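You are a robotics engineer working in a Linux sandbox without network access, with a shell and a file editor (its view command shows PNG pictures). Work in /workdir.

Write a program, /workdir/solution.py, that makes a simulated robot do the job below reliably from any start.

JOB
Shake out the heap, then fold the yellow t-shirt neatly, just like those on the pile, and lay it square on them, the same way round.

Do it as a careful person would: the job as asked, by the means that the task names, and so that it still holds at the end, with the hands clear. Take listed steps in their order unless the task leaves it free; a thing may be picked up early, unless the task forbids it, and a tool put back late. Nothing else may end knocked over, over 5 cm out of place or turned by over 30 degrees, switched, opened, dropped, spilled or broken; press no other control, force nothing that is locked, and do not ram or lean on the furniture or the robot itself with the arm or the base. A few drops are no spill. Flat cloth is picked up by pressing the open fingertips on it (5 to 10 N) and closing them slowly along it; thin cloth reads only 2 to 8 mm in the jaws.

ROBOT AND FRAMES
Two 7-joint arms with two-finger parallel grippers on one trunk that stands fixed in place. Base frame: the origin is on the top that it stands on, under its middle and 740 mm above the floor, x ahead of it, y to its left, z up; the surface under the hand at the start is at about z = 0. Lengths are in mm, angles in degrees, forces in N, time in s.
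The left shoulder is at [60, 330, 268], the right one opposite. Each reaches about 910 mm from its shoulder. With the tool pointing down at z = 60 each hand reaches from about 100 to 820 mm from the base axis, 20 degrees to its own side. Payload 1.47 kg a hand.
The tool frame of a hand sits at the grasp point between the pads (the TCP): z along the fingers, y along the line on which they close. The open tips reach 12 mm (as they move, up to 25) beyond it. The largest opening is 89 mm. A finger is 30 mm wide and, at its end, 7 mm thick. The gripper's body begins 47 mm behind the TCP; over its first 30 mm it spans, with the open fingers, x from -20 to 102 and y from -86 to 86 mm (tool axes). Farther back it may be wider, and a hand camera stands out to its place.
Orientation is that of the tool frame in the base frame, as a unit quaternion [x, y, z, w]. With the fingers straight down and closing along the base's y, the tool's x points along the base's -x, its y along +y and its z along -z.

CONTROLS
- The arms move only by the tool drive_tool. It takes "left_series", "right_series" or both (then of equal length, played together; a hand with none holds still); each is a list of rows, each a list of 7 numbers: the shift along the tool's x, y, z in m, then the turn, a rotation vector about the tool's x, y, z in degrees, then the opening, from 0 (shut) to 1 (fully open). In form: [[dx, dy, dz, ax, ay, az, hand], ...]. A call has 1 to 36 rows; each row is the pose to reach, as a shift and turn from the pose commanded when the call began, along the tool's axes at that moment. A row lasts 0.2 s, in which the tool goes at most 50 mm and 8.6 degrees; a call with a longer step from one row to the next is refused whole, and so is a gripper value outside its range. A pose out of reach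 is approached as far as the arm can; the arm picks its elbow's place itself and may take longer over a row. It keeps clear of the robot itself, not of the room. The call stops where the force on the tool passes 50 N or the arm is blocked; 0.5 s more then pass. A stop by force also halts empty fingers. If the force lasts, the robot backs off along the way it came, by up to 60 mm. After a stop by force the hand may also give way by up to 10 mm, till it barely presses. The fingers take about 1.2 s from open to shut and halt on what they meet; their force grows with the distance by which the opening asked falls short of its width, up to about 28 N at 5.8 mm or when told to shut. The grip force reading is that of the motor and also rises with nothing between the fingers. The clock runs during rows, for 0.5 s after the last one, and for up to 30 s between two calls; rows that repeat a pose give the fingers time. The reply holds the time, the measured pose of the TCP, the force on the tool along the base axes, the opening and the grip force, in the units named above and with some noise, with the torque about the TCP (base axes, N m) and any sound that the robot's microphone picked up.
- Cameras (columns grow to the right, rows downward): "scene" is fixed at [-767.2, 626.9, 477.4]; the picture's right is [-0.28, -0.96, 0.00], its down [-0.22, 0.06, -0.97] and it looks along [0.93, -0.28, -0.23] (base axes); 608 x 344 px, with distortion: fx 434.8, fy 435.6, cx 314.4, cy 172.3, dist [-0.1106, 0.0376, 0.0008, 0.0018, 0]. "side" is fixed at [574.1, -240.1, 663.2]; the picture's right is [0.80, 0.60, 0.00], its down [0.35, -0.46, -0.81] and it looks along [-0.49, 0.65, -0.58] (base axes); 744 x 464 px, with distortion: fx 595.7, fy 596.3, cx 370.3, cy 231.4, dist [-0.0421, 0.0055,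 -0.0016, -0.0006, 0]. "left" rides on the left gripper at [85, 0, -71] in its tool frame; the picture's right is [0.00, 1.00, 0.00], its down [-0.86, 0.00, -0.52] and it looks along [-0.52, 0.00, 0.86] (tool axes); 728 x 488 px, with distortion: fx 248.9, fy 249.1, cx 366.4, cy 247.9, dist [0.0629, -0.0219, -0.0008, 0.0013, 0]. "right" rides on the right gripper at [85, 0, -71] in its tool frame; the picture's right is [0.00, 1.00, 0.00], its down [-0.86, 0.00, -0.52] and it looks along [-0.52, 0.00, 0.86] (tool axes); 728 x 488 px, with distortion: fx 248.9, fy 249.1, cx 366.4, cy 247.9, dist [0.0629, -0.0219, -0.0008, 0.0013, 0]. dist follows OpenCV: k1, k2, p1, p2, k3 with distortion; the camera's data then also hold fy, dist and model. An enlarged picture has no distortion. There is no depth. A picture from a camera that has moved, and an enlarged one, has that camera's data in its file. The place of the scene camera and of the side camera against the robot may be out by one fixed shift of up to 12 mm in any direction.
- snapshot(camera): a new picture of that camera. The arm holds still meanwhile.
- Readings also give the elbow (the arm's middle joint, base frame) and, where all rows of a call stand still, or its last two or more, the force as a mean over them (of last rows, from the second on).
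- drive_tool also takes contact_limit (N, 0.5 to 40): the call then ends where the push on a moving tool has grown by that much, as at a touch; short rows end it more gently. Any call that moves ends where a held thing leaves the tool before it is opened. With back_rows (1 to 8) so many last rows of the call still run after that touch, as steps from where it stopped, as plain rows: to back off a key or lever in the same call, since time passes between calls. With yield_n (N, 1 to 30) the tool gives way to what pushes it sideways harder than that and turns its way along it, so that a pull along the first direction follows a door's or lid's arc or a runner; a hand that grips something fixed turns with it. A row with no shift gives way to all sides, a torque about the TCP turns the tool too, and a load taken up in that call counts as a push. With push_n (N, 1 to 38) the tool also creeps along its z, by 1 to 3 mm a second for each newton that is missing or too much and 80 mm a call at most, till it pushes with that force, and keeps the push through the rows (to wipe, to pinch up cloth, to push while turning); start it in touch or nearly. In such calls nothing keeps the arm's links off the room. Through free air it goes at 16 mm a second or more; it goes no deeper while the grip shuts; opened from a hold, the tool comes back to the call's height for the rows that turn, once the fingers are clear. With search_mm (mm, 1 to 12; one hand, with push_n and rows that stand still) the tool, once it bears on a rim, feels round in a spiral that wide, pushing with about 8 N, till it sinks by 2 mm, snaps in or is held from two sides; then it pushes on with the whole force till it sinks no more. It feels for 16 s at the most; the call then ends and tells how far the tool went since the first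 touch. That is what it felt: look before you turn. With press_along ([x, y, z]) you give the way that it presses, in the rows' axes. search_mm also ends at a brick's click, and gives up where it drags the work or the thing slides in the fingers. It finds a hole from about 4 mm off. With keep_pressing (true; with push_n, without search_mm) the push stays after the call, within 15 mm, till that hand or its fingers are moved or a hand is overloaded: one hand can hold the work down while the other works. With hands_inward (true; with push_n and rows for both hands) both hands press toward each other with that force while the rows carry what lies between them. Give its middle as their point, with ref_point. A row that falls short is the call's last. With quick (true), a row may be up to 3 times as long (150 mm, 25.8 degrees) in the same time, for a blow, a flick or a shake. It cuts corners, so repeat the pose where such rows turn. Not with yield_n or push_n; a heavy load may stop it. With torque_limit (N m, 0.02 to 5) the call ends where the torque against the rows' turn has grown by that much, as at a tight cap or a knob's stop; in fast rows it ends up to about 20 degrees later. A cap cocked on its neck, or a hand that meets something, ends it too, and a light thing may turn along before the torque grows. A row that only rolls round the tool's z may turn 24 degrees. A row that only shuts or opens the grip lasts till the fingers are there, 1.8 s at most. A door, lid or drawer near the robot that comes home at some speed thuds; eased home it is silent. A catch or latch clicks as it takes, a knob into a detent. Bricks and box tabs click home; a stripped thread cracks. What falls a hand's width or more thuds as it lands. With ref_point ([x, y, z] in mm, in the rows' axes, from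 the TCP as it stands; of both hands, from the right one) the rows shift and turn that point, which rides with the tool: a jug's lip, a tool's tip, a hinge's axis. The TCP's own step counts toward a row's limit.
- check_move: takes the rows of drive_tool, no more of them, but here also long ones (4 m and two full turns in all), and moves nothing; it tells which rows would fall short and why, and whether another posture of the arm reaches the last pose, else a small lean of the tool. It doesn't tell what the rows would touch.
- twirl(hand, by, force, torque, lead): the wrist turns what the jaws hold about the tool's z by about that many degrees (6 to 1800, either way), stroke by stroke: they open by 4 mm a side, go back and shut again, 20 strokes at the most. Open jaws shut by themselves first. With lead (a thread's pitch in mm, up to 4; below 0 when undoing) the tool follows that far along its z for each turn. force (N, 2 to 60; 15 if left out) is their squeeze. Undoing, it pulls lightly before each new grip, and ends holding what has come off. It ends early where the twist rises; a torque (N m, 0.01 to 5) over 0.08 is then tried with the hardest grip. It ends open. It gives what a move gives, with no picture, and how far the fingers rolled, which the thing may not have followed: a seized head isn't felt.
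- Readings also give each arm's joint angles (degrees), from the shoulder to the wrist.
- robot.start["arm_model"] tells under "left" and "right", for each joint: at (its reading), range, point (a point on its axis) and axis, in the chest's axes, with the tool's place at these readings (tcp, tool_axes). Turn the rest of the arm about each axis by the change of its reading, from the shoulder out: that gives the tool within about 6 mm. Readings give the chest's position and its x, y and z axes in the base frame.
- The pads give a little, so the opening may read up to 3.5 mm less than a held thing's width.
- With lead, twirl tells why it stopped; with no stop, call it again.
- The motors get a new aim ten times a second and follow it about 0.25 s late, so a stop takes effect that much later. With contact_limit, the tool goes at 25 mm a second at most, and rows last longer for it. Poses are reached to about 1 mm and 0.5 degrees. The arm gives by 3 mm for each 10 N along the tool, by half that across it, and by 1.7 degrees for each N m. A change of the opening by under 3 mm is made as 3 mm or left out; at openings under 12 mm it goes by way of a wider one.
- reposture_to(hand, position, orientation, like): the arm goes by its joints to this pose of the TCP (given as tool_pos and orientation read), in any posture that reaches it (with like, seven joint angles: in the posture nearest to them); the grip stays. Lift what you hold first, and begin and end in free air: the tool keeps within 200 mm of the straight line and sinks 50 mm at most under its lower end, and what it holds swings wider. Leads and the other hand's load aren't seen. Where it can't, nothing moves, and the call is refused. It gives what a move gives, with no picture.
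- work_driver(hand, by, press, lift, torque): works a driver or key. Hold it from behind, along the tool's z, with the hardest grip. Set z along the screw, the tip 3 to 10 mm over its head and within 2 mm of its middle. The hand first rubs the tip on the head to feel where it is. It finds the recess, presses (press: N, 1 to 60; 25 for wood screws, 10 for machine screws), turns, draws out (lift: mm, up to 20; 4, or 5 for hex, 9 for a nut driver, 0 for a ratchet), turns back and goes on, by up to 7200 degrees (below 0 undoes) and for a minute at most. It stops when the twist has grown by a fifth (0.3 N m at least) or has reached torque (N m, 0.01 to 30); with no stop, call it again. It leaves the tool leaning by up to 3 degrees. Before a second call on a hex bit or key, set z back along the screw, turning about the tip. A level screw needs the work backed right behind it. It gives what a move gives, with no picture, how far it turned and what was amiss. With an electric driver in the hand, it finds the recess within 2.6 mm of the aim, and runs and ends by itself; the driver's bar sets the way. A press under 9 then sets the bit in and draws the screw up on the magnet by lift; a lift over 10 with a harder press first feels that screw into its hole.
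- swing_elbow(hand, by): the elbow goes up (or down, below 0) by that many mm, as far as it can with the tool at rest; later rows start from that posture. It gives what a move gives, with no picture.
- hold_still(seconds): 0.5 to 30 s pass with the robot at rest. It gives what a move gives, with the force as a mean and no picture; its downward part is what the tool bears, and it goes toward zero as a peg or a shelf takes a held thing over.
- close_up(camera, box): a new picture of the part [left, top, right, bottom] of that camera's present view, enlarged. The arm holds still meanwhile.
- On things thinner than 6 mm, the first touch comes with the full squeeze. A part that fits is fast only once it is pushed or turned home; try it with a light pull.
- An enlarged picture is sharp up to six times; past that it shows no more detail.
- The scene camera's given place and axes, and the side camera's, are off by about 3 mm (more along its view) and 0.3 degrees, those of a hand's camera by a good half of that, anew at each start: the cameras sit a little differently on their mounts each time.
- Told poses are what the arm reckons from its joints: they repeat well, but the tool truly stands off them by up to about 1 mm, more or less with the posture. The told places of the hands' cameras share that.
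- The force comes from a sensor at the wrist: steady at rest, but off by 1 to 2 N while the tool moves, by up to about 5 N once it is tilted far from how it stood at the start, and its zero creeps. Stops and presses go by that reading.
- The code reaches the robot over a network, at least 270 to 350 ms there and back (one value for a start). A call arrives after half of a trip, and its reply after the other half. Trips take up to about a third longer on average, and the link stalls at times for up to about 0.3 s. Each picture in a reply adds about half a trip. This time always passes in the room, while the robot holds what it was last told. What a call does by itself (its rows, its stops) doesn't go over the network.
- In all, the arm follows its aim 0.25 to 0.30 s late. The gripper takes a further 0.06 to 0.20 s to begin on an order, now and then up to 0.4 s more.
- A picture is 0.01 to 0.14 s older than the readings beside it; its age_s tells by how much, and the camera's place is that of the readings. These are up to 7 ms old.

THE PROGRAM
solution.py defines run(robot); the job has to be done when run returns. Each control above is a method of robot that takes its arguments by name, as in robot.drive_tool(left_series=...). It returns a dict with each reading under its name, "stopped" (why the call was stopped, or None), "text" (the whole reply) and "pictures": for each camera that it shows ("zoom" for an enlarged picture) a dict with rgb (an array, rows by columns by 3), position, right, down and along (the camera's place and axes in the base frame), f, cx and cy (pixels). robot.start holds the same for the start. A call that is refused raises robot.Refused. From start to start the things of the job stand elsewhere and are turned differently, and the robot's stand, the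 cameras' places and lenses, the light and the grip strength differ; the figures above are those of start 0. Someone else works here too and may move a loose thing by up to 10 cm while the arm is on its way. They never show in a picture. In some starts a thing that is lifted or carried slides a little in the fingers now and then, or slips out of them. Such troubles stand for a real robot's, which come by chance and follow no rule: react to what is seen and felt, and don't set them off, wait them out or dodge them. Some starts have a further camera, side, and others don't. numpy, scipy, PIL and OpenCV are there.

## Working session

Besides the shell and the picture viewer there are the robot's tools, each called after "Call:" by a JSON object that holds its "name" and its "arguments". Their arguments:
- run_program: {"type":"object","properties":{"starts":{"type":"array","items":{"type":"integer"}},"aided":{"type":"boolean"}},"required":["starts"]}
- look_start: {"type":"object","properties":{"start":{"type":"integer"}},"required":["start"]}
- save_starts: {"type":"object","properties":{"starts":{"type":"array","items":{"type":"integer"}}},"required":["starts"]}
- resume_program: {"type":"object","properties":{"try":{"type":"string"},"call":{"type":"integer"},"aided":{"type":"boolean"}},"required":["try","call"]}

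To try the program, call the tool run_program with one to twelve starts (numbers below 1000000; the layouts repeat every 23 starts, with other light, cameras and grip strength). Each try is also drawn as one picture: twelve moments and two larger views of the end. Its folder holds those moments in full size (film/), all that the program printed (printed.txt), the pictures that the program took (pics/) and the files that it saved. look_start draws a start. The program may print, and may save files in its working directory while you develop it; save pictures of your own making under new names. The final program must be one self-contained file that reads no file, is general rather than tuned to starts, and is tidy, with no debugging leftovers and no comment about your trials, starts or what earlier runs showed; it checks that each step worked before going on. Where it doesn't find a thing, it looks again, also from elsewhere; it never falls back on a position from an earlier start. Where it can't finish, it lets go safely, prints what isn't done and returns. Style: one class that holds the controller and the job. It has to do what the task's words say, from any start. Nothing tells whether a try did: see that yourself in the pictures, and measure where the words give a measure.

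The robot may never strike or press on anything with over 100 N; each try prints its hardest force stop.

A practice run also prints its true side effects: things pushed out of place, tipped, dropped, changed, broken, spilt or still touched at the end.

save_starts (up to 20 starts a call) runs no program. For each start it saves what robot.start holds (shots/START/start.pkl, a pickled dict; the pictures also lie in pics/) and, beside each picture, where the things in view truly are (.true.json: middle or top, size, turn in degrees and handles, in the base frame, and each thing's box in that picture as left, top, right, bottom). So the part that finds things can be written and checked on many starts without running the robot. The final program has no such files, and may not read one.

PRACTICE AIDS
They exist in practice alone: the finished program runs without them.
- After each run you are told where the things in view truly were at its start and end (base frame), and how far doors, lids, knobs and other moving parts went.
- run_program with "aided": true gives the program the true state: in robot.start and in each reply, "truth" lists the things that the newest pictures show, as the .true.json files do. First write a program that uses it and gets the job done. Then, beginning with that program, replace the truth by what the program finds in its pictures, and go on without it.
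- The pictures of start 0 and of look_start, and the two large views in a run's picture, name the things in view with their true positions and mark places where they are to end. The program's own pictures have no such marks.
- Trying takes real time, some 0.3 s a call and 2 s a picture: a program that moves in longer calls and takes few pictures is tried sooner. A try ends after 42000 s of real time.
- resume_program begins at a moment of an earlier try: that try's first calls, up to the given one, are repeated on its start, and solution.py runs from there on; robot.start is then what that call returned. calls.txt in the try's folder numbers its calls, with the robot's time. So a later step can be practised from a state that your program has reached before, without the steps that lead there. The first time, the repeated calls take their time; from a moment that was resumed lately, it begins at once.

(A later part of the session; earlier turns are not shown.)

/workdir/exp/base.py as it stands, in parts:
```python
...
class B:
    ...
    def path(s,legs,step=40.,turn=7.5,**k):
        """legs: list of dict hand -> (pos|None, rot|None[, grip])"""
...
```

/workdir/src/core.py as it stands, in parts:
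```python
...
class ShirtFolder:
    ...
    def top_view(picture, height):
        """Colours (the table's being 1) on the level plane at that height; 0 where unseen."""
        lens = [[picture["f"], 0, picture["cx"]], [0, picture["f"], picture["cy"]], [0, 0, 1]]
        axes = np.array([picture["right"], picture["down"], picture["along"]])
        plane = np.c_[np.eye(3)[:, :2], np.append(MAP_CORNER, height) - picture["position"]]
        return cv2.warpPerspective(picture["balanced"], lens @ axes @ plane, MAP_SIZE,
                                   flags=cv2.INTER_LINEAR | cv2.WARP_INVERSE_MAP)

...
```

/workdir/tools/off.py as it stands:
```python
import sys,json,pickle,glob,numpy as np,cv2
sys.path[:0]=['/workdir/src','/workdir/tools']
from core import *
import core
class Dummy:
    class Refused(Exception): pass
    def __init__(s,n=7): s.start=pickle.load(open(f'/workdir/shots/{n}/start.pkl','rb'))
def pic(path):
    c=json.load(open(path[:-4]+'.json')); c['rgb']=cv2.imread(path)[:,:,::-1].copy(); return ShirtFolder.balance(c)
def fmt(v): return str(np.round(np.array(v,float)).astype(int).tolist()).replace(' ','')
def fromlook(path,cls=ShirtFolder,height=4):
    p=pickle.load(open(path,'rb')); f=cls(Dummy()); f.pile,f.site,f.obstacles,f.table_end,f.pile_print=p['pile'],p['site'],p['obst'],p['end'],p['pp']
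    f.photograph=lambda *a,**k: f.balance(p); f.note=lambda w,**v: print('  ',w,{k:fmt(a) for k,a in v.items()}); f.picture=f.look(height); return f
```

```bash
cd /workdir && for s in 17 8 13 20; do echo "== $s"; grep -m1 "survey" runs/045_start$s/log.txt | cut -c1-200; grep -B4 "setback.*force" runs/045_start$s/log.txt | grep -v setback | cut -c1-150; done; echo == 15;  grep -m1 "survey" runs/045_start15/log.txt | cut -c1-200; grep -B4 "setback" runs/045_start15/log.txt | cut -c1-200
```

```text
== 17
[10 17s r14] # survey end=[725,728] pile=([328,572,11] [108,90] 33.5) mark=[305,569,12] site=[240,250,14] obst=([528,76,0] [62,76] 78.0) ([500,76,0] [62,54] 78.0) ([328,-200,0] [98,200] 8.0)
[94 232s r2480]   l[535,211,190]t0 F1 w88.9 r[350,-300,299]t0 F1 w88.9 [11,4,3,114,0,61,59] [6,-37,0,134,0,83,6] repos  
[95 235s r2483]   l[535,211,190]t0 F0 w88.9 r[270,102,190]t0 F1 w88.9 [11,4,3,114,0,61,59] [57,3,7,116,0,61,49] repos  
[96 238s r2485]   l[653,213,95]t10 F1 w35.9 r[386,105,95]t0 F1 w35.9 [13,25,-1,105,-2,40,59] [56,21,-2,108,1,51,37] drive  
[97 239s r2486]   l[654,212,59]t9 F1 w35.9 r[385,103,55]t11 F3 w35.9 [15,30,-3,104,-5,39,62] [60,21,-5,119,-11,33,49] drive  stopped in row 4 (left ha
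--
[105 254s r2500]   l[535,211,190]t0 F1 w88.9 r[350,-300,300]t0 F1 w88.9 [11,5,3,114,0,61,59] [6,-37,0,134,0,83,6] repos  
[106 257s r2503]   l[535,212,190]t0 F1 w88.9 r[270,104,190]t0 F1 w88.9 [11,4,3,114,0,61,59] [55,3,9,116,0,61,49] repos  
[107 259s r2504]   l[653,212,95]t10 F0 w35.5 r[388,104,96]t0 F1 w35.9 [11,26,1,105,-4,40,60] [48,21,5,108,-3,50,39] drive  
[108 261s r2515]   l[653,212,23]t9 F1 w35.5 r[387,103,22]t22 F1 w35.9 [15,35,-2,102,-8,37,66] [66,23,-10,125,-36,20,74] drive  stopped in row 4 (left 
== 8
[10 17s r17] # survey end=[715,636] pile=([245,483,-2] [108,89] 37.7) mark=[223,486,-1] site=[230,155,14] obst=([526,-29,0] [62,84] 78.0) ([498,-29,0] [62,62] 78.0) ([328,-248,0] [98,152] 8.0)
[58 135s r1435]   l[315,381,190]t0 F0 w88.8 r[350,-300,300]t0 F0 w88.8 [-12,-43,0,156,0,68,28] [6,-37,0,134,0,83,6] repos  
[59 138s r1437]   l[315,381,190]t0 F0 w88.8 r[477,133,190]t0 F0 w88.8 [-12,-43,0,156,0,68,28] [47,31,2,76,-1,72,-80] repos  
[60 141s r1439]   l[267,371,95]t5 F0 w35.7 r[476,135,95]t0 F0 w35.7 [-11,-43,1,170,0,57,29] [46,36,3,85,-2,60,-80] drive  
[61 143s r1449]   l[267,371,44]t9 F4 w35.9 r[474,133,36]t1 F4 w35.7 [-12,-27,-1,170,1,46,26] [46,41,3,87,-3,53,-79] drive  stopped in row 3 (left hand
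== 13
[10 19s r17] # survey end=[720,630] pile=([254,484,-4] [108,90] 34.4) mark=[231,487,-3] site=[230,150,14] obst=([532,-33,0] [60,82] 78.0) ([504,-33,0] [60,60] 78.0) ([330,-249,0] [100,151] 8.0)
[38 86s r819] # pinch g={l:([624,304,0] [0,0] 30.6) r:([295,111,0] [0,0] 30.6)}
[39 88s r821]   l[529,304,190]t0 F1 w88.8 r[350,-300,300]t0 F0 w88.8 [9,1,-6,118,0,61,33] [5,-37,0,134,0,83,6] repos  
[40 91s r823]   l[530,304,190]t0 F0 w88.8 r[201,111,190]t0 F0 w88.8 [9,1,-6,118,0,61,34] [65,0,7,120,0,60,42] repos  
[41 93s r824]   l[622,303,97]t0 F1 w35.6 r[294,110,97]t1 F0 w36.1 [2,24,0,103,0,53,34] [64,14,-3,119,1,48,30] drive  stopped in row 4 (left hand): the
--
[250 595s r5787]   l[499,65,190]t0 F0 w88.8 r[349,-300,301]t0 F1 w88.8 [27,9,5,109,-1,62,138] [6,-37,0,134,0,83,6] repos  
[251 598s r5789]   l[499,66,190]t0 F1 w88.8 r[320,3,190]t7 F0 w88.8 [27,9,5,109,-1,62,138] [51,-14,2,136,-1,51,36] repos  
[252 600s r5791]   l[499,67,95]t0 F1 w35.3 r[319,3,95]t0 F0 w36.1 [30,16,0,116,0,48,138] [50,0,2,136,0,43,35] drive  
[253 602s r5794]   l[504,65,73]t12 F2 w38.9 r[318,1,46]t1 F1 w36.1 [24,14,4,125,14,34,123] [50,7,2,138,0,36,35] drive  stopped in row 3 (left hand): t
== 20
[10 17s r15] # survey end=[718,534] pile=([322,373,0] [108,89] 35.8) mark=[299,375,2] site=[210,40,16] obst=([530,-141,0] [61,90] 78.0) ([502,-141,0] [61,68] 78.0) ([330,-299,0] [100,101] 8.0)
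[77 172s r1781]   l[512,-35,190]t0 F1 w88.8 r[350,-300,300]t0 F0 w88.3 [39,22,0,90,0,68,-39] [5,-37,0,134,0,83,6] repos  
[78 174s r1782]   l[511,-35,190]t0 F1 w88.8 r[244,-97,190]t0 F1 w88.3 [39,22,0,90,0,68,-39] [50,-34,2,150,1,64,39] repos  
[79 176s r1784]   l[511,-35,95]t0 F1 w35.6 r[244,-97,95]t0 F0 w35.6 [38,27,1,99,0,54,-38] [49,-24,3,160,2,44,38] drive  
[80 177s r1785]   l[517,-36,73]t18 F4 w39.6 r[244,-97,44]t0 F1 w35.6 [26,24,11,114,16,32,-57] [48,-15,4,163,2,32,38] drive  stopped in row 4 (left han
== 15
[10 16s r16] # survey end=[819,532] pile=([320,373,3] [108,89] 31.1) mark=[297,373,4] site=[200,40,16] obst=([524,-135,0] [62,88] 78.0) ([496,-135,0] [62,66] 78.0) ([326,-295,0] [96,105] 8.0)
[327 800s r8085] # corners [643,5]0.35* [562,301]0.98* [228,29]0.11 hem=
[327 800s r8085] # >> turn_over 
[327 800s r8085] # pinch g={l:([645,37,0] [0,0] 26.9) r:([415,-84,0] [0,0] 26.9)}
[328 802s r8087]   l[619,46,222]t1 F1 w88.7 r[349,-300,300]t0 F1 w88.7 [25,31,2,72,0,76,51] [5,-37,0,134,0,83,6] repos  stopped (left hand): the force on the tool passed its limit at 100 N (the readin
[328 802s r8087] # setback the left hand fell short 
--
[352 857s r8406] # corners [636,3]0.35* [561,295]0.68* hem=
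[352 857s r8406] # >> turn_over 
[352 857s r8406] # pinch g={l:([633,63,0] [0,0] 26.9) r:([415,-84,0] [0,0] 26.9)}
[353 860s r8408]   l[620,67,213]t1 F1 w88.7 r[350,-300,301]t0 F1 w88.4 [25,29,1,76,-1,74,50] [5,-37,0,134,0,83,6] repos  stopped (left hand): the force on the tool passed its limit at 115 N (the readi
[353 860s r8408] # setback the left hand fell short 
```

```bash
cd /workdir && for s in 1 13 16 20 21 22 11 8 17; do echo "== $s"; grep -E "# (strip|package|hem u|placed)" runs/045_start$s/log.txt | cut -d'#' -f2 | cut -c1-190; done; python3 - <<'P'
import cv2,numpy as np,glob,re
rows=[]
for s in (1,13,16,20,21,22):
    d=f'/workdir/runs/045_start{s}/'; L=sorted(glob.glob(d+'v*.jpg')); ims=[]
    for f in L[-5:-1]:
        ims.append(cv2.resize(cv2.imread(f)[20:600,110:690],(300,300),interpolation=cv2.INTER_AREA))
    e=cv2.imread(L[-1]); ims.append(cv2.resize(e[230:630,0:330],(248,300),interpolation=cv2.INTER_AREA))
    ims.append(cv2.resize(cv2.convertScaleAbs(cv2.imread(sorted(glob.glob(d+'f*.jpg'))[-1]),alpha=1.2),(450,300)))
    r=np.ascontiguousarray(np.hstack(ims)); cv2.putText(r,str(s),(3,16),0,0.6,(0,0,255),2); rows.append(r)
cv2.imwrite('/workdir/viz/a.jpg',np.vstack(rows),[1,92])
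P
```

```text
== 1
 strip low=-4.3 high=437.5 left=[88,93,93,92,94,96,96,96,94,92,90,93] right=[-85,-88,-89,-89,-91,-93,-94,-95,-95,-95,-93,-89]
 hem u=292.3
 package frame=[430,311,11] size=[219,193] mark=[-15,6,-6] length=0.5 width=0.2 jut=0.3 fill=0.5 middle=0.3 turn=0.5
 placed jut=[8,19,-3,2] shift=[4,2] turn=6.3
== 13
 strip low=0.9 high=437.2 left=[81,88,88,89,93,96,98,98,97,94,93,92] right=[-91,-92,-93,-93,-94,-95,-95,-95,-94,-93,-92,-93]
 hem u=284.3
 package frame=[433,190,23] size=[193,188] mark=[8,-3,-3] length=1.9 width=0.1 jut=0.3 fill=0.3 middle=0.2 turn=0.3
 placed jut=[29,25,-10,18] shift=[5,0] turn=10.9
== 16
 strip low=-3.3 high=430.9 left=[90,91,92,95,99,101,103,103,104,104,102,101] right=[-87,-91,-93,-93,-97,-100,-101,-101,-103,-101,-97,-94]
 hem u=281.9
 strip low=-3.5 high=432.6 left=[87,89,88,88,90,91,92,92,91,89,88,86] right=[-112,-108,-98,-87,-88,-91,-93,-94,-93,-86,-78,-67]
 hem u=270.2
 package frame=[401,134,15] size=[208,190] mark=[-25,20,-2] length=1.1 width=0.0 jut=0.7 fill=0.4 middle=1.1 turn=0.2
 placed jut=[0,13,-6,18] shift=[3,-1] turn=-0.6
== 20
 strip low=-4.4 high=426.6 left=[99,97,94,94,95,97,98,100,101,100,100,98] right=[-94,-96,-106,-99,-97,-101,-105,-108,-112,-110,-97,-90]
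 hem u=238.9
 package frame=[410,101,18] size=[213,207] mark=[-26,12,-4] length=0.9 width=0.8 jut=0.1 fill=0.4 middle=0.7 turn=0.4
 placed jut=[3,17,-6,11] shift=[-1,3] turn=4.1
== 21
 strip low=0.6 high=436.7 left=[90,93,92,92,93,95,97,99,102,103,103,104] right=[-83,-83,-83,-83,-87,-88,-88,-87,-86,-84,-79,-70]
 hem u=218.7
 package frame=[393,103,17] size=[227,186] mark=[-48,0,-4] length=0.2 width=0.2 jut=0.1 fill=0.2 middle=0.0 turn=0.3
 placed jut=[-2,2,1,6] shift=[2,0] turn=2.3
== 22
 strip low=0.7 high=433.4 left=[83,92,86,88,92,95,96,96,94,91,95,94] right=[-116,-101,-111,-91,-93,-95,-97,-97,-97,-97,-95,-92]
 hem u=287.5
 package frame=[438,302,11] size=[227,213] mark=[-17,5,5] length=0.2 width=1.0 jut=0.8 fill=0.6 middle=0.3 turn=0.5
 placed jut=[12,36,-12,24] shift=[0,-3] turn=1.5
== 11
 strip low=-6.0 high=420.5 left=[96,96,96,95,96,96,97,97,97,95,93,98] right=[-111,-108,-100,-96,-97,-95,-93,-92,-91,-90,-86,-81]
 hem u=188.8
== 8
 strip low=0.6 high=437.8 left=[90,94,96,96,96,97,98,97,95,92,97,95] right=[-79,-82,-84,-84,-86,-87,-90,-93,-92,-90,-89,-81]
== 17
 strip low=-5.9 high=409.2 left=[96,101,102,102,104,102,101,99,94,91,89,92] right=[-98,-97,-98,-95,-101,-102,-105,-105,-103,-103,-100,-97]
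```

View /workdir/viz/a.jpg

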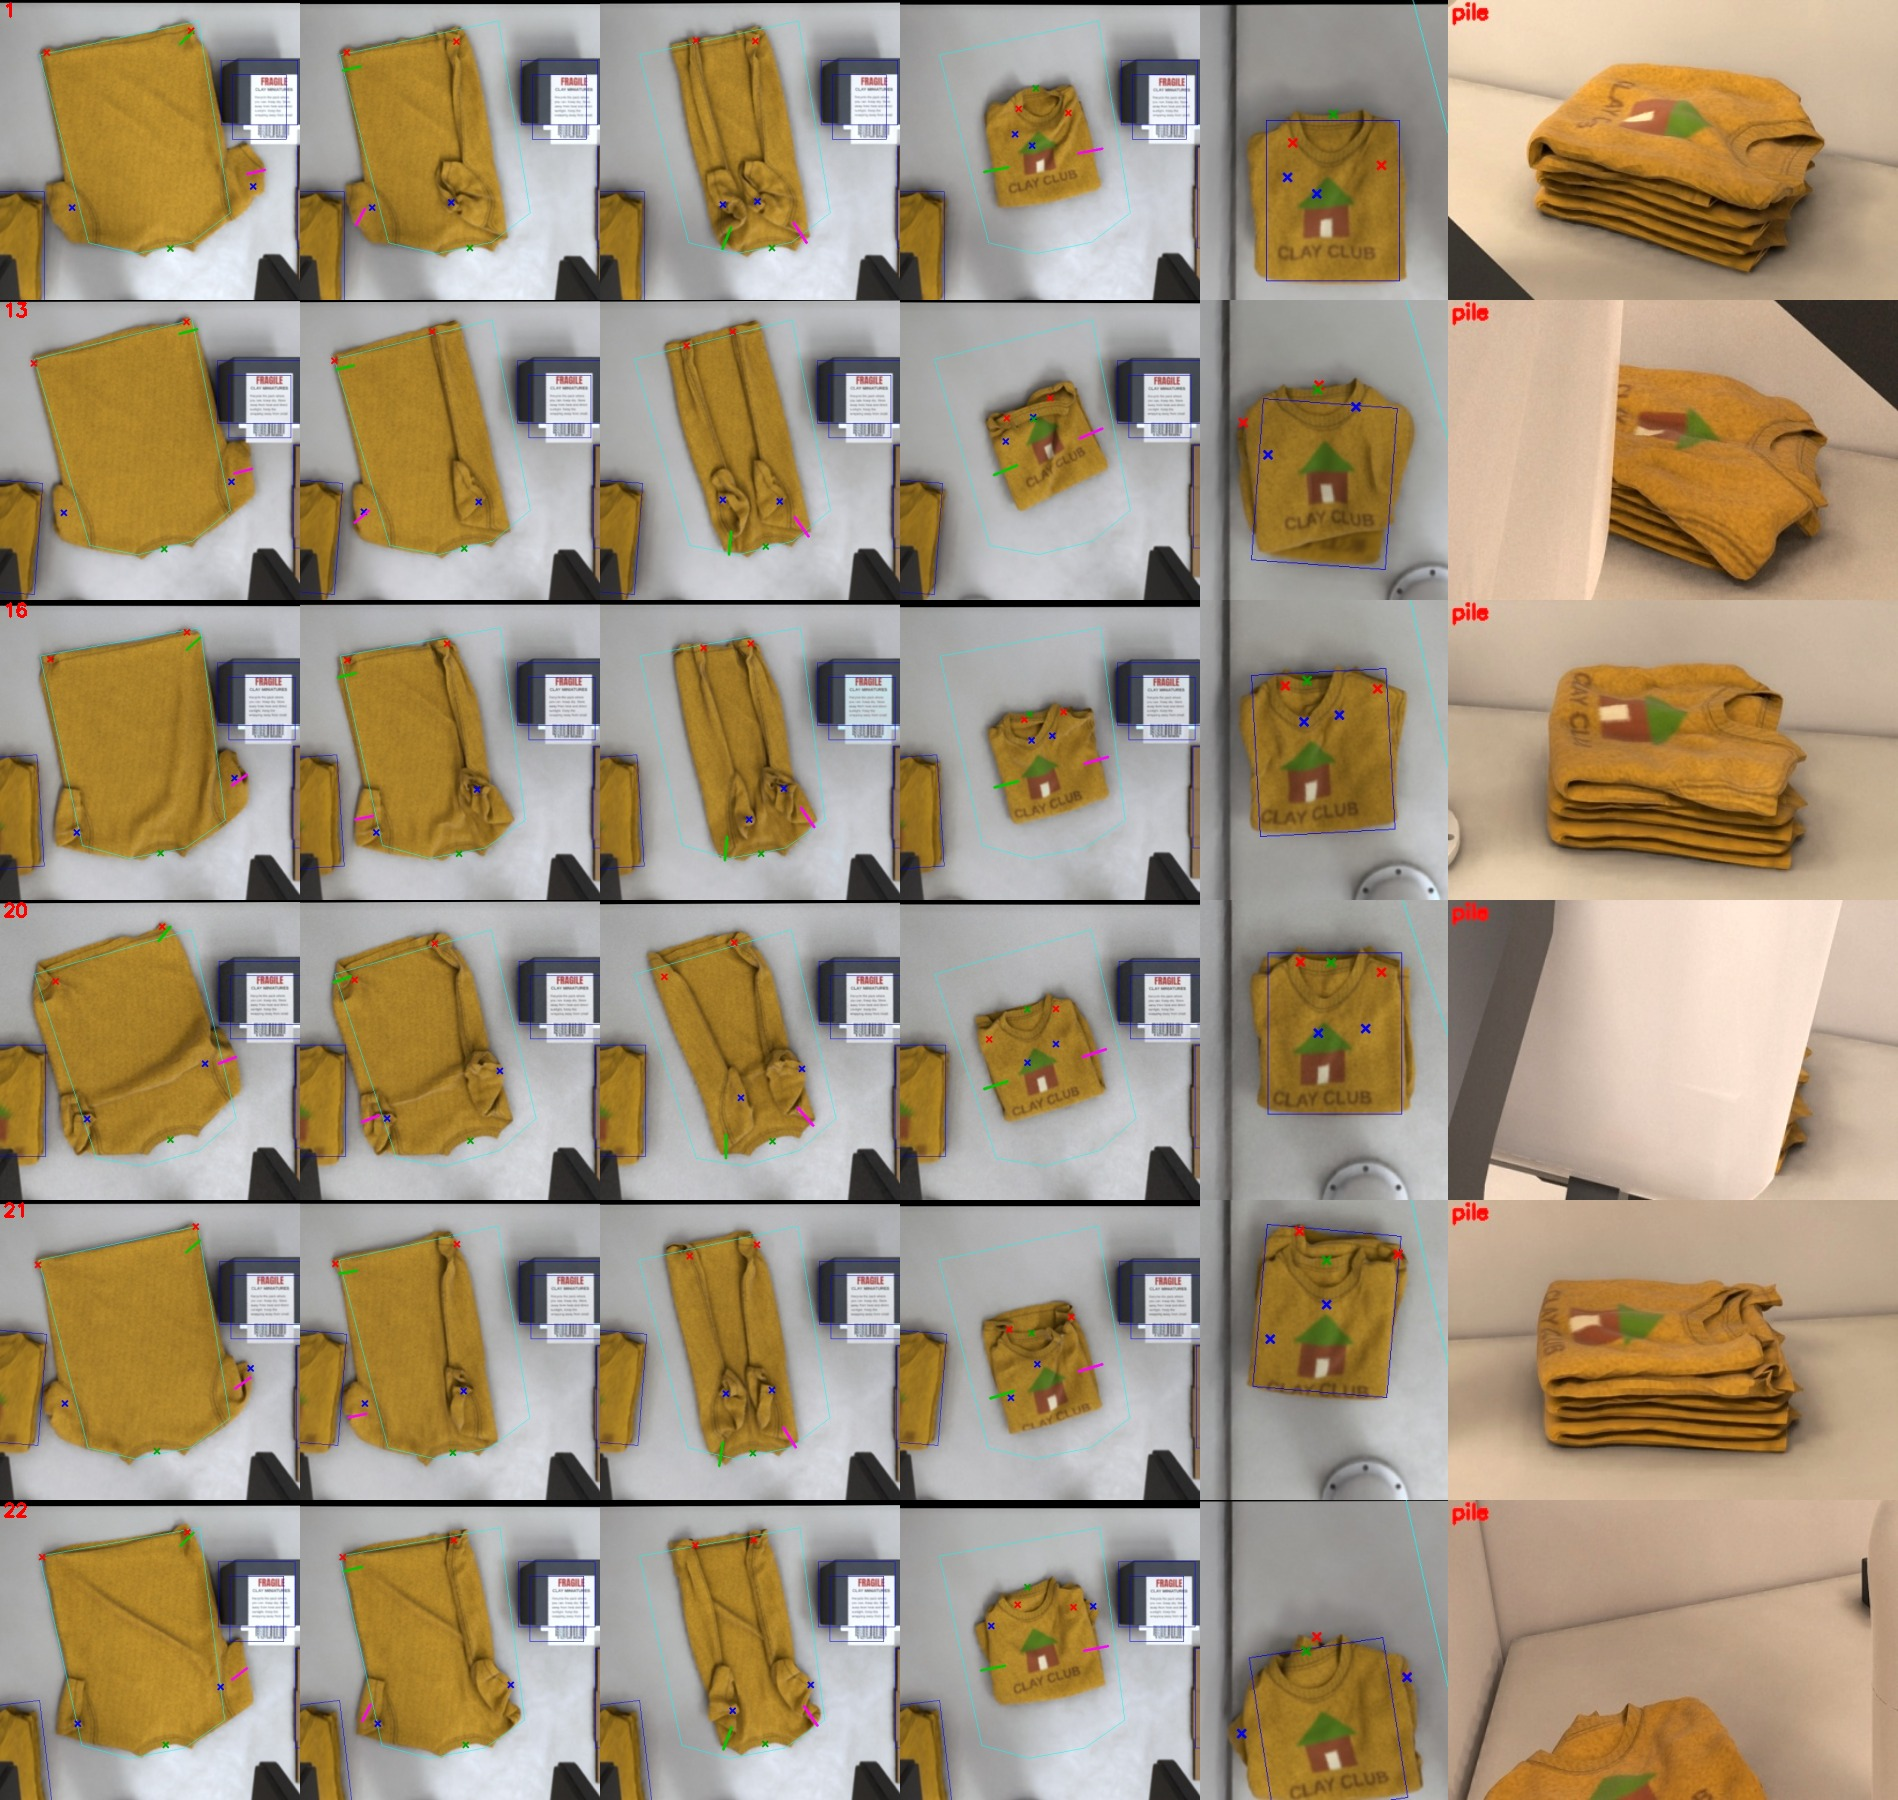

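```bash
cd /workdir && sed -n '/>> fold_in_half/,/# look/p' runs/045_start21/log.txt | cut -c1-130; sed -n '/>> fold_in_half/,/# look/p' runs/045_start13/log.txt | cut -c1-130 | sed -n 2,12p; cat > /tmp/h.py <<'P'
import sys,re; sys.path.insert(0,'/workdir/tools')
from off import *
ims=[];tops=[]
for s in (1,13,16,20,21,11):
    d=f'/workdir/runs/045_start{s}/'; L=open(d+'log.txt').read()
    n=int(re.findall(r'\[(\d+) [^\]]*\] # hem u',L)[0 if s==16 else -1]); p=pic(d+f'pics/{n:03d}_zoom.png')
    ims.append(cv2.resize(p['rgb'][:,:,::-1],(480,322),interpolation=cv2.INTER_AREA))
    v=np.clip(ShirtFolder.top_view(p,6)*170,0,255).astype(np.uint8)[:,:,::-1]; y=int(re.search(r'site=\[\d+,(\d+)',L)[1])+400
    tops.append(cv2.resize(np.ascontiguousarray(v[y-200:y+280,150:650].transpose(1,0,2)[::-1,::-1]),(480,500)))
cv2.imwrite('/workdir/viz/a.jpg',np.vstack([np.hstack(ims[:3]),np.hstack(tops[:3]),np.hstack(ims[3:]),np.hstack(tops[3:])]))
P
python3 /tmp/h.py
```

```text
[307 748s r7284] # >> fold_in_half 
[307 748s r7284] # pinch g={l:([218,141,0] [1,-7] 81.7) r:([251,9,0] [-1,7] -58.3)}
[308 751s r7286]   l[227,131,190]t19 F1 w88.7 r[350,-300,300]t0 F0 w88.7 [40,-26,0,143,10,79,119] [6,-37,0,134,0,83,6] repos  
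[309 754s r7288]   l[227,131,190]t19 F1 w88.7 r[251,9,190]t17 F1 w88.7 [40,-26,0,143,10,79,119] [58,-27,0,151,9,41,111] repos  
[310 756s r7289]   l[218,142,96]t14 F0 w46.0 r[250,10,94]t12 F1 w46.4 [40,-28,1,161,13,56,114] [59,-11,-1,152,15,30,104] drive  
[311 757s r7295]   l[219,140,9]t8 F1 w46.0 r[251,10,14]t25 F1 w46.4 [35,-13,21,168,-2,30,139] [63,6,-8,150,63,25,56] drive  
[312 759s r7322]   l[240,137,7]t8 F4 w3.2 r[267,22,11]t25 F3 w6.8 [32,-10,20,166,-6,28,139] [62,9,-8,146,62,26,56] drive push_n 
[313 762s r7370]   l[201,131,199]t23 F1 w2.9 r[231,13,200]t21 F1 w4.0 [38,-28,1,144,14,84,117] [61,-27,-6,148,19,47,103] drive  
[314 762s r7375] # hem u=218.7
[315 766s r7429]   l[407,172,48]t41 F1 w2.9 r[428,56,50]t26 F1 w4.0 [25,27,-15,113,27,80,77] [53,39,-20,90,31,75,80] drive  
[316 767s r7456]   l[415,174,24]t43 F1 w2.9 r[436,56,24]t18 F2 w4.0 [25,34,-16,108,28,82,74] [59,40,-22,92,26,68,85] drive  
[317 769s r7489]   l[415,174,24]t43 F0 w21.7 r[435,56,23]t18 F1 w22.0 [25,34,-16,108,28,82,74] [59,40,-22,92,26,68,85] drive  
[318 770s r7518]   l[437,178,70]t42 F0 w21.7 r[457,61,69]t38 F1 w22.0 [24,31,-17,103,26,88,77] [41,52,-15,67,36,94,79] drive  
[319 772s r7526]   l[436,177,138]t21 F1 w21.7 r[456,60,138]t26 F1 w22.0 [33,8,-19,119,15,73,89] [49,29,-18,92,33,75,78] drive  
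[320 774s r7527]   l[437,178,139]t22 F1 w21.7 r[456,61,190]t0 F0 w88.7 [33,8,-19,118,15,73,88] [65,18,-23,98,8,65,98] drive  
[321 777s r7529]   l[437,177,139]t22 F1 w21.7 r[350,-300,300]t0 F0 w88.7 [33,8,-19,118,15,73,88] [6,-37,0,134,0,83,6] repos  
[322 778s r7530]   l[437,177,191]t0 F0 w86.1 r[350,-300,300]t0 F0 w88.7 [36,-12,-14,132,-3,59,106] [6,-37,0,134,0,83,6] drive  
[323 781s r7532]   l[421,114,381]t12 F0 w88.7 r[350,-300,300]t0 F0 w88.7 [32,-19,3,110,-6,79,35] [6,-37,0,134,0,83,6] repos  
[324 781s r7533] # look v20_look area=40.8 print=1.0
[334 788s r7085] # pinch g={l:([239,218,0] [2,-7] 84.8) r:([271,80,0] [-2,7] -55.2)}
[335 791s r7087]   l[280,192,189]t7 F0 w88.8 r[350,-299,300]t0 F1 w88.8 [30,-49,-2,160,4,64,112] [6,-37,0,134,0,83,6] repos  
[336 795s r7090]   l[280,192,189]t7 F0 w88.8 r[272,79,190]t12 F1 w88.8 [30,-49,-2,160,4,64,112] [58,-10,3,134,5,44,113] repos  
[337 797s r7091]   l[239,219,95]t11 F0 w45.6 r[271,80,95]t7 F1 w46.5 [28,-43,-7,171,6,57,105] [58,4,4,134,7,38,111] drive  
[338 799s r7105]   l[240,218,11]t18 F1 w45.6 r[271,79,13]t28 F1 w46.5 [24,-16,22,170,-13,38,141] [45,17,10,135,52,31,64] drive  
[339 801s r7134]   l[260,217,10]t18 F3 w5.3 r[286,92,12]t28 F5 w3.9 [20,-12,22,168,-17,36,141] [45,20,9,131,49,32,65] drive push_n
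[340 804s r7182]   l[223,207,199]t12 F0 w4.8 r[249,82,198]t15 F1 w3.6 [26,-55,-3,160,9,79,108] [54,-4,4,124,17,60,104] drive  
[341 804s r7187] # hem u=284.3
[342 808s r7251]   l[466,271,49]t41 F0 w4.8 r[505,150,49]t16 F1 w3.6 [16,35,-20,100,24,88,69] [44,60,-4,51,16,81,93] drive  
[343 810s r7276]   l[475,273,25]t43 F0 w4.8 r[514,152,25]t12 F2 w3.6 [14,42,-20,95,25,89,69] [46,60,-5,54,14,75,93] drive  
[344 811s r7305]   l[475,274,24]t43 F0 w22.1 r[514,152,25]t12 F1 w21.6 [14,42,-20,95,25,89,69] [46,60,-5,54,14,74,93] drive  Traceback (most recent call last):
  File "/tmp/h.py", line 6, in <module>
    n=int(re.findall(r'\[(\d+) [^\]]*\] # hem u',L)[0 if s==16 else -1]); p=pic(d+f'pics/{n:03d}_zoom.png')
                                                                            ~~~^^^^^^^^^^^^^^^^^^^^^^^^^^^^
  File "/workdir/tools/off.py", line 9, in pic
    c=json.load(open(path[:-4]+'.json')); c['rgb']=cv2.imread(path)[:,:,::-1].copy(); return ShirtFolder.balance(c)
                ~~~~^^^^^^^^^^^^^^^^^^^
FileNotFoundError: [Errno 2] No such file or directory: '/workdir/runs/045_start1/pics/122_zoom.json'
```

View /workdir/viz/a.jpg

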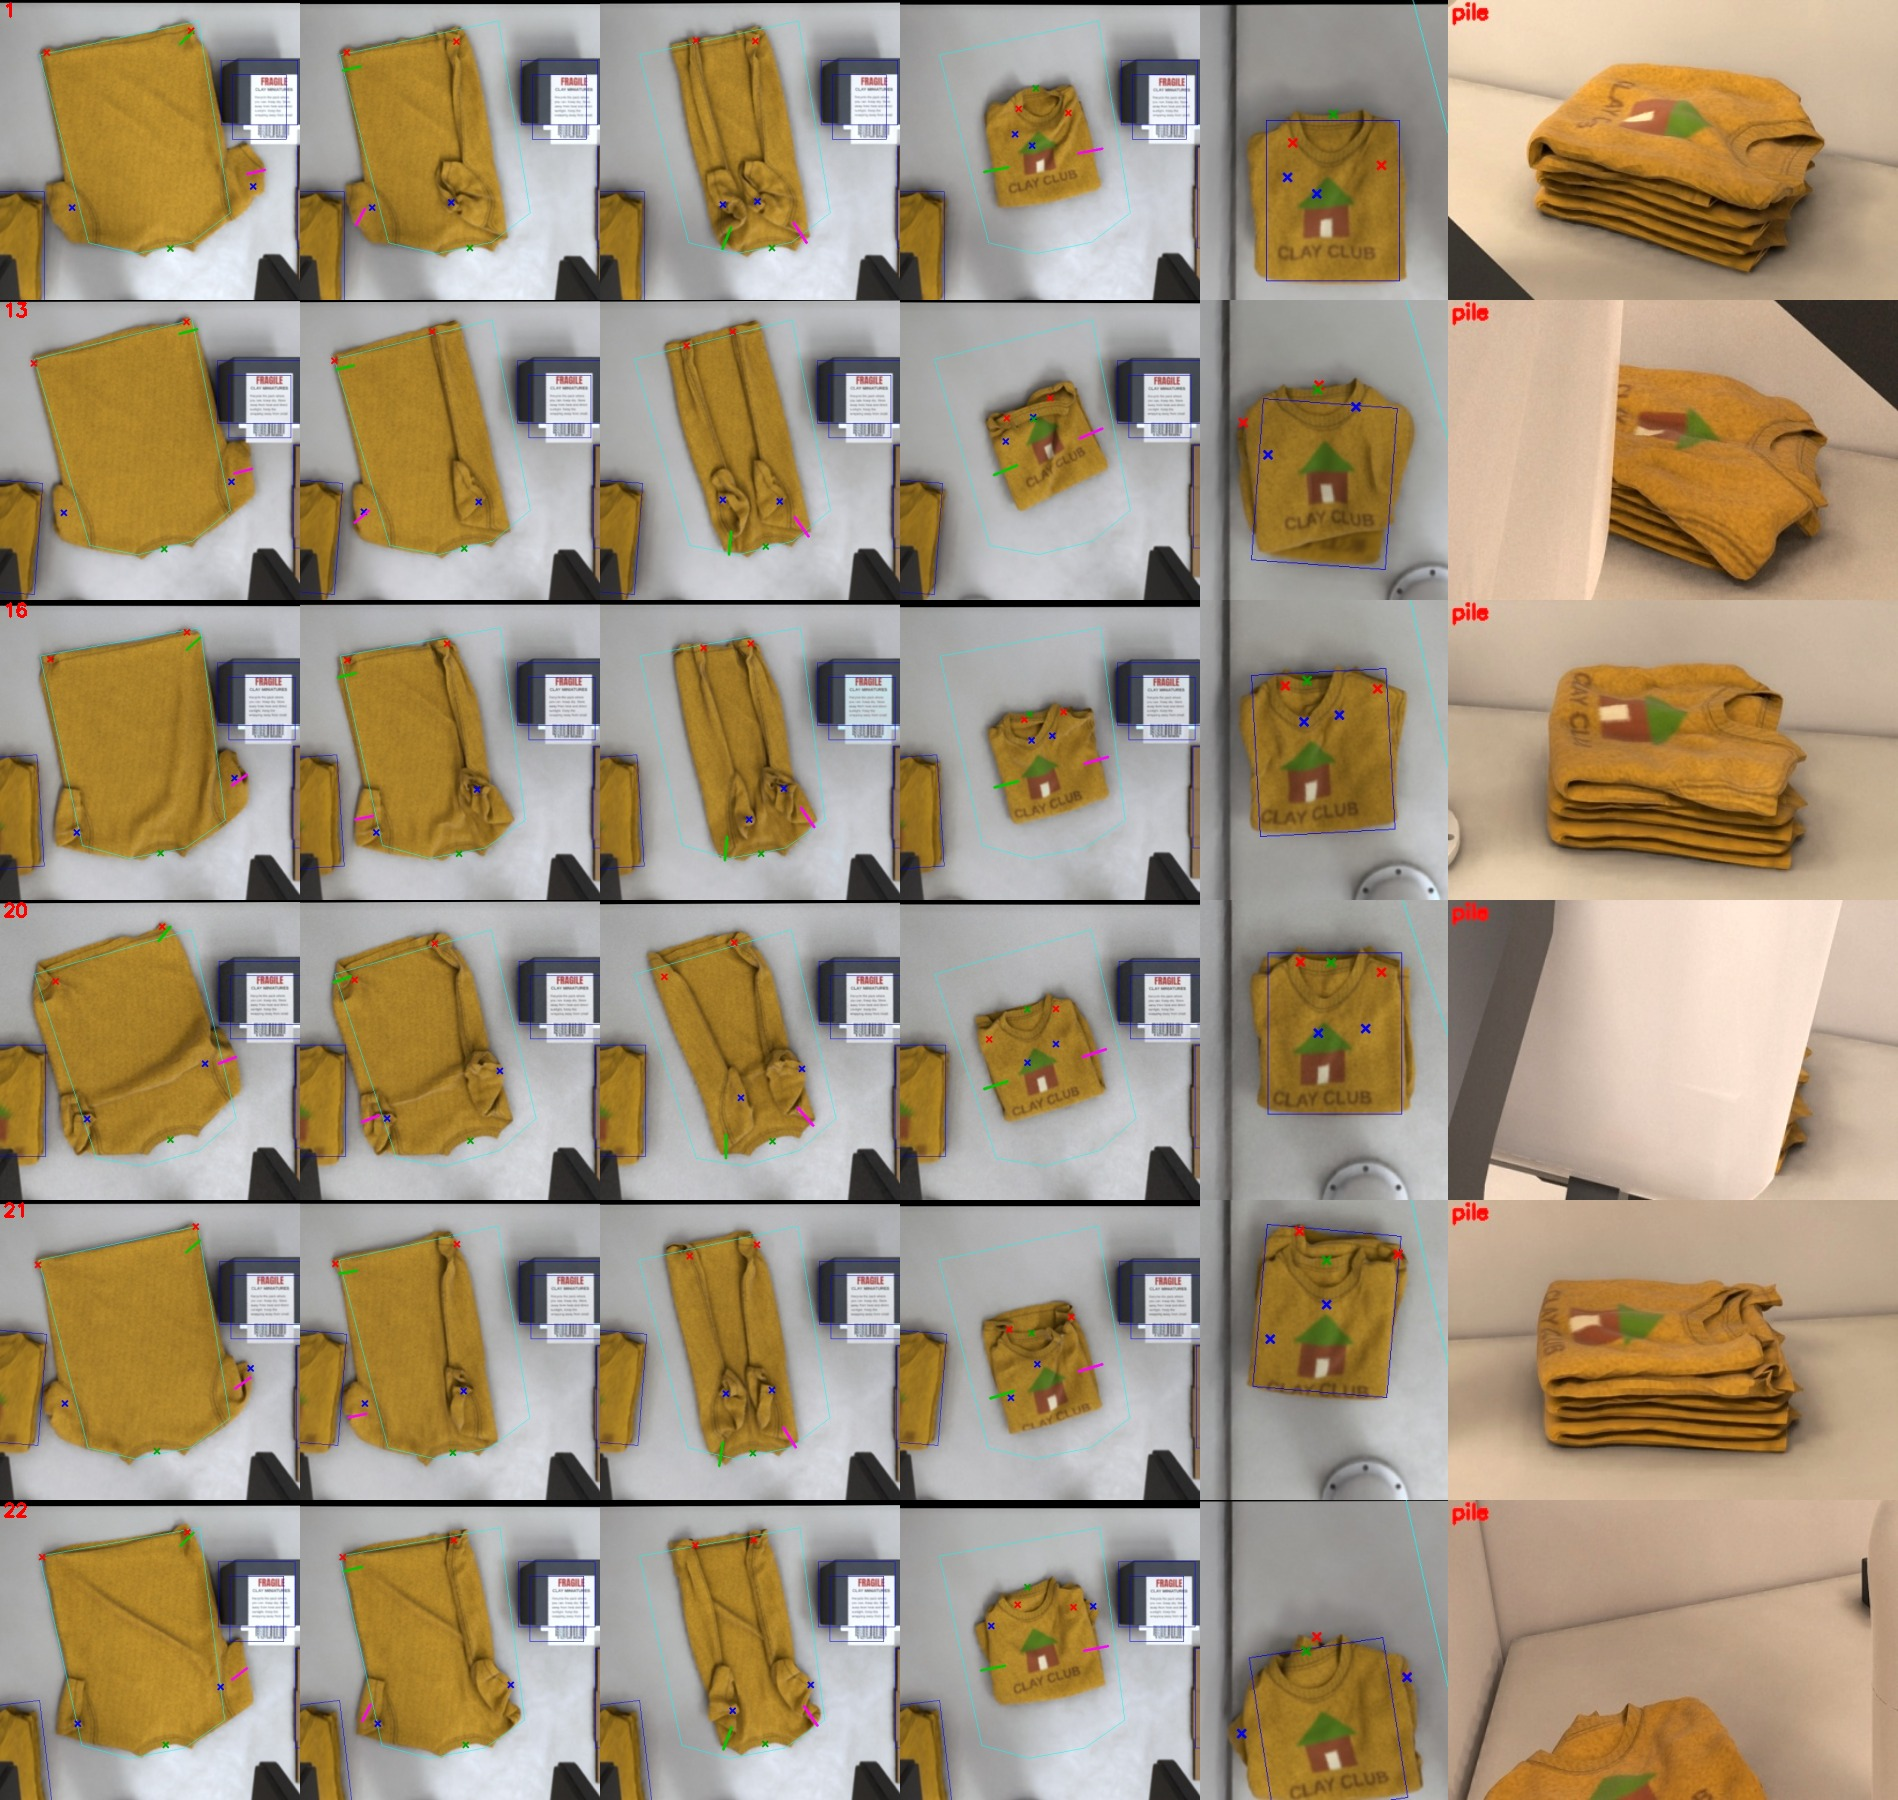

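```bash
cd /workdir && ls runs/045_start1/pics | tr '\n' ' ' | cut -c1-900; echo; cat > /tmp/h.py <<'P'
import sys,re; sys.path.insert(0,'/workdir/tools')
from off import *
ims=[];tops=[]
for s in (1,13,16,20,21,11):
    d=f'/workdir/runs/045_start{s}/'; L=open(d+'log.txt').read()
    n=int(re.findall(r'\[(\d+) [^\]]*\] # hem u',L)[0 if s==16 else -1]); fs=sorted(glob.glob(d+'pics/*_zoom.png'),key=lambda f:abs(int(f.split('/')[-1][:3])-n)); print(s,n,fs[0][-12:]); p=pic(fs[0])
    ims.append(cv2.resize(p['rgb'][:,:,::-1],(420,282),interpolation=cv2.INTER_AREA))
    v=np.clip(ShirtFolder.top_view(p,6)*170,0,255).astype(np.uint8)[:,:,::-1]; y=int(re.search(r'site=\[\d+,(\d+)',L)[1])+400
    tops.append(cv2.resize(np.ascontiguousarray(v[y-170:y+250,250:600].transpose(1,0,2)[::-1,::-1]),(420,350)))
cv2.imwrite('/workdir/viz/c.jpg',np.vstack([np.hstack(ims[:3]),np.hstack(tops[:3]),np.hstack(ims[3:]),np.hstack(tops[3:])]))
P
python3 /tmp/h.py
```

```text
000_left.json 000_left.png 000_right.json 000_right.png 000_scene.json 000_scene.png 000_side.json 000_side.png 005_zoom.json 005_zoom.png 008_zoom.json 008_zoom.png 010_zoom.json 010_zoom.png 012_zoom.json 012_zoom.png 015_zoom.json 015_zoom.png 033_zoom.json 033_zoom.png 056_zoom.json 056_zoom.png 081_zoom.json 081_zoom.png 103_zoom.json 103_zoom.png 120_zoom.json 120_zoom.png 136_zoom.json 136_zoom.png 154_zoom.json 154_zoom.png 165_zoom.json 165_zoom.png 166_scene.json 166_scene.png 167_zoom.json 167_zoom.png 169_zoom.json 169_zoom.png 198_zoom.json 198_zoom.png 199_zoom.json 199_zoom.png 

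1 122 120_zoom.png
13 341 345_zoom.png
16 204 198_zoom.png
20 184 190_zoom.png
21 314 318_zoom.png
11 359 366_zoom.png
```

```bash
cd /workdir && sed -i "s|fs=sorted(glob.glob(d+'pics/\*_zoom.png'),key=lambda f:abs(int(f.split('/')\[-1\]\[:3\])-n))|fs=[f for f in sorted(glob.glob(d+'pics/*_zoom.png')) if 240<json.load(open(f[:-4]+'.json'))['position'][2]<340]|" /tmp/h.py && python3 /tmp/h.py
```

```text
1 122 154_zoom.png
13 341 391_zoom.png
16 204 246_zoom.png
20 184 224_zoom.png
21 314 364_zoom.png
11 359 413_zoom.png
```

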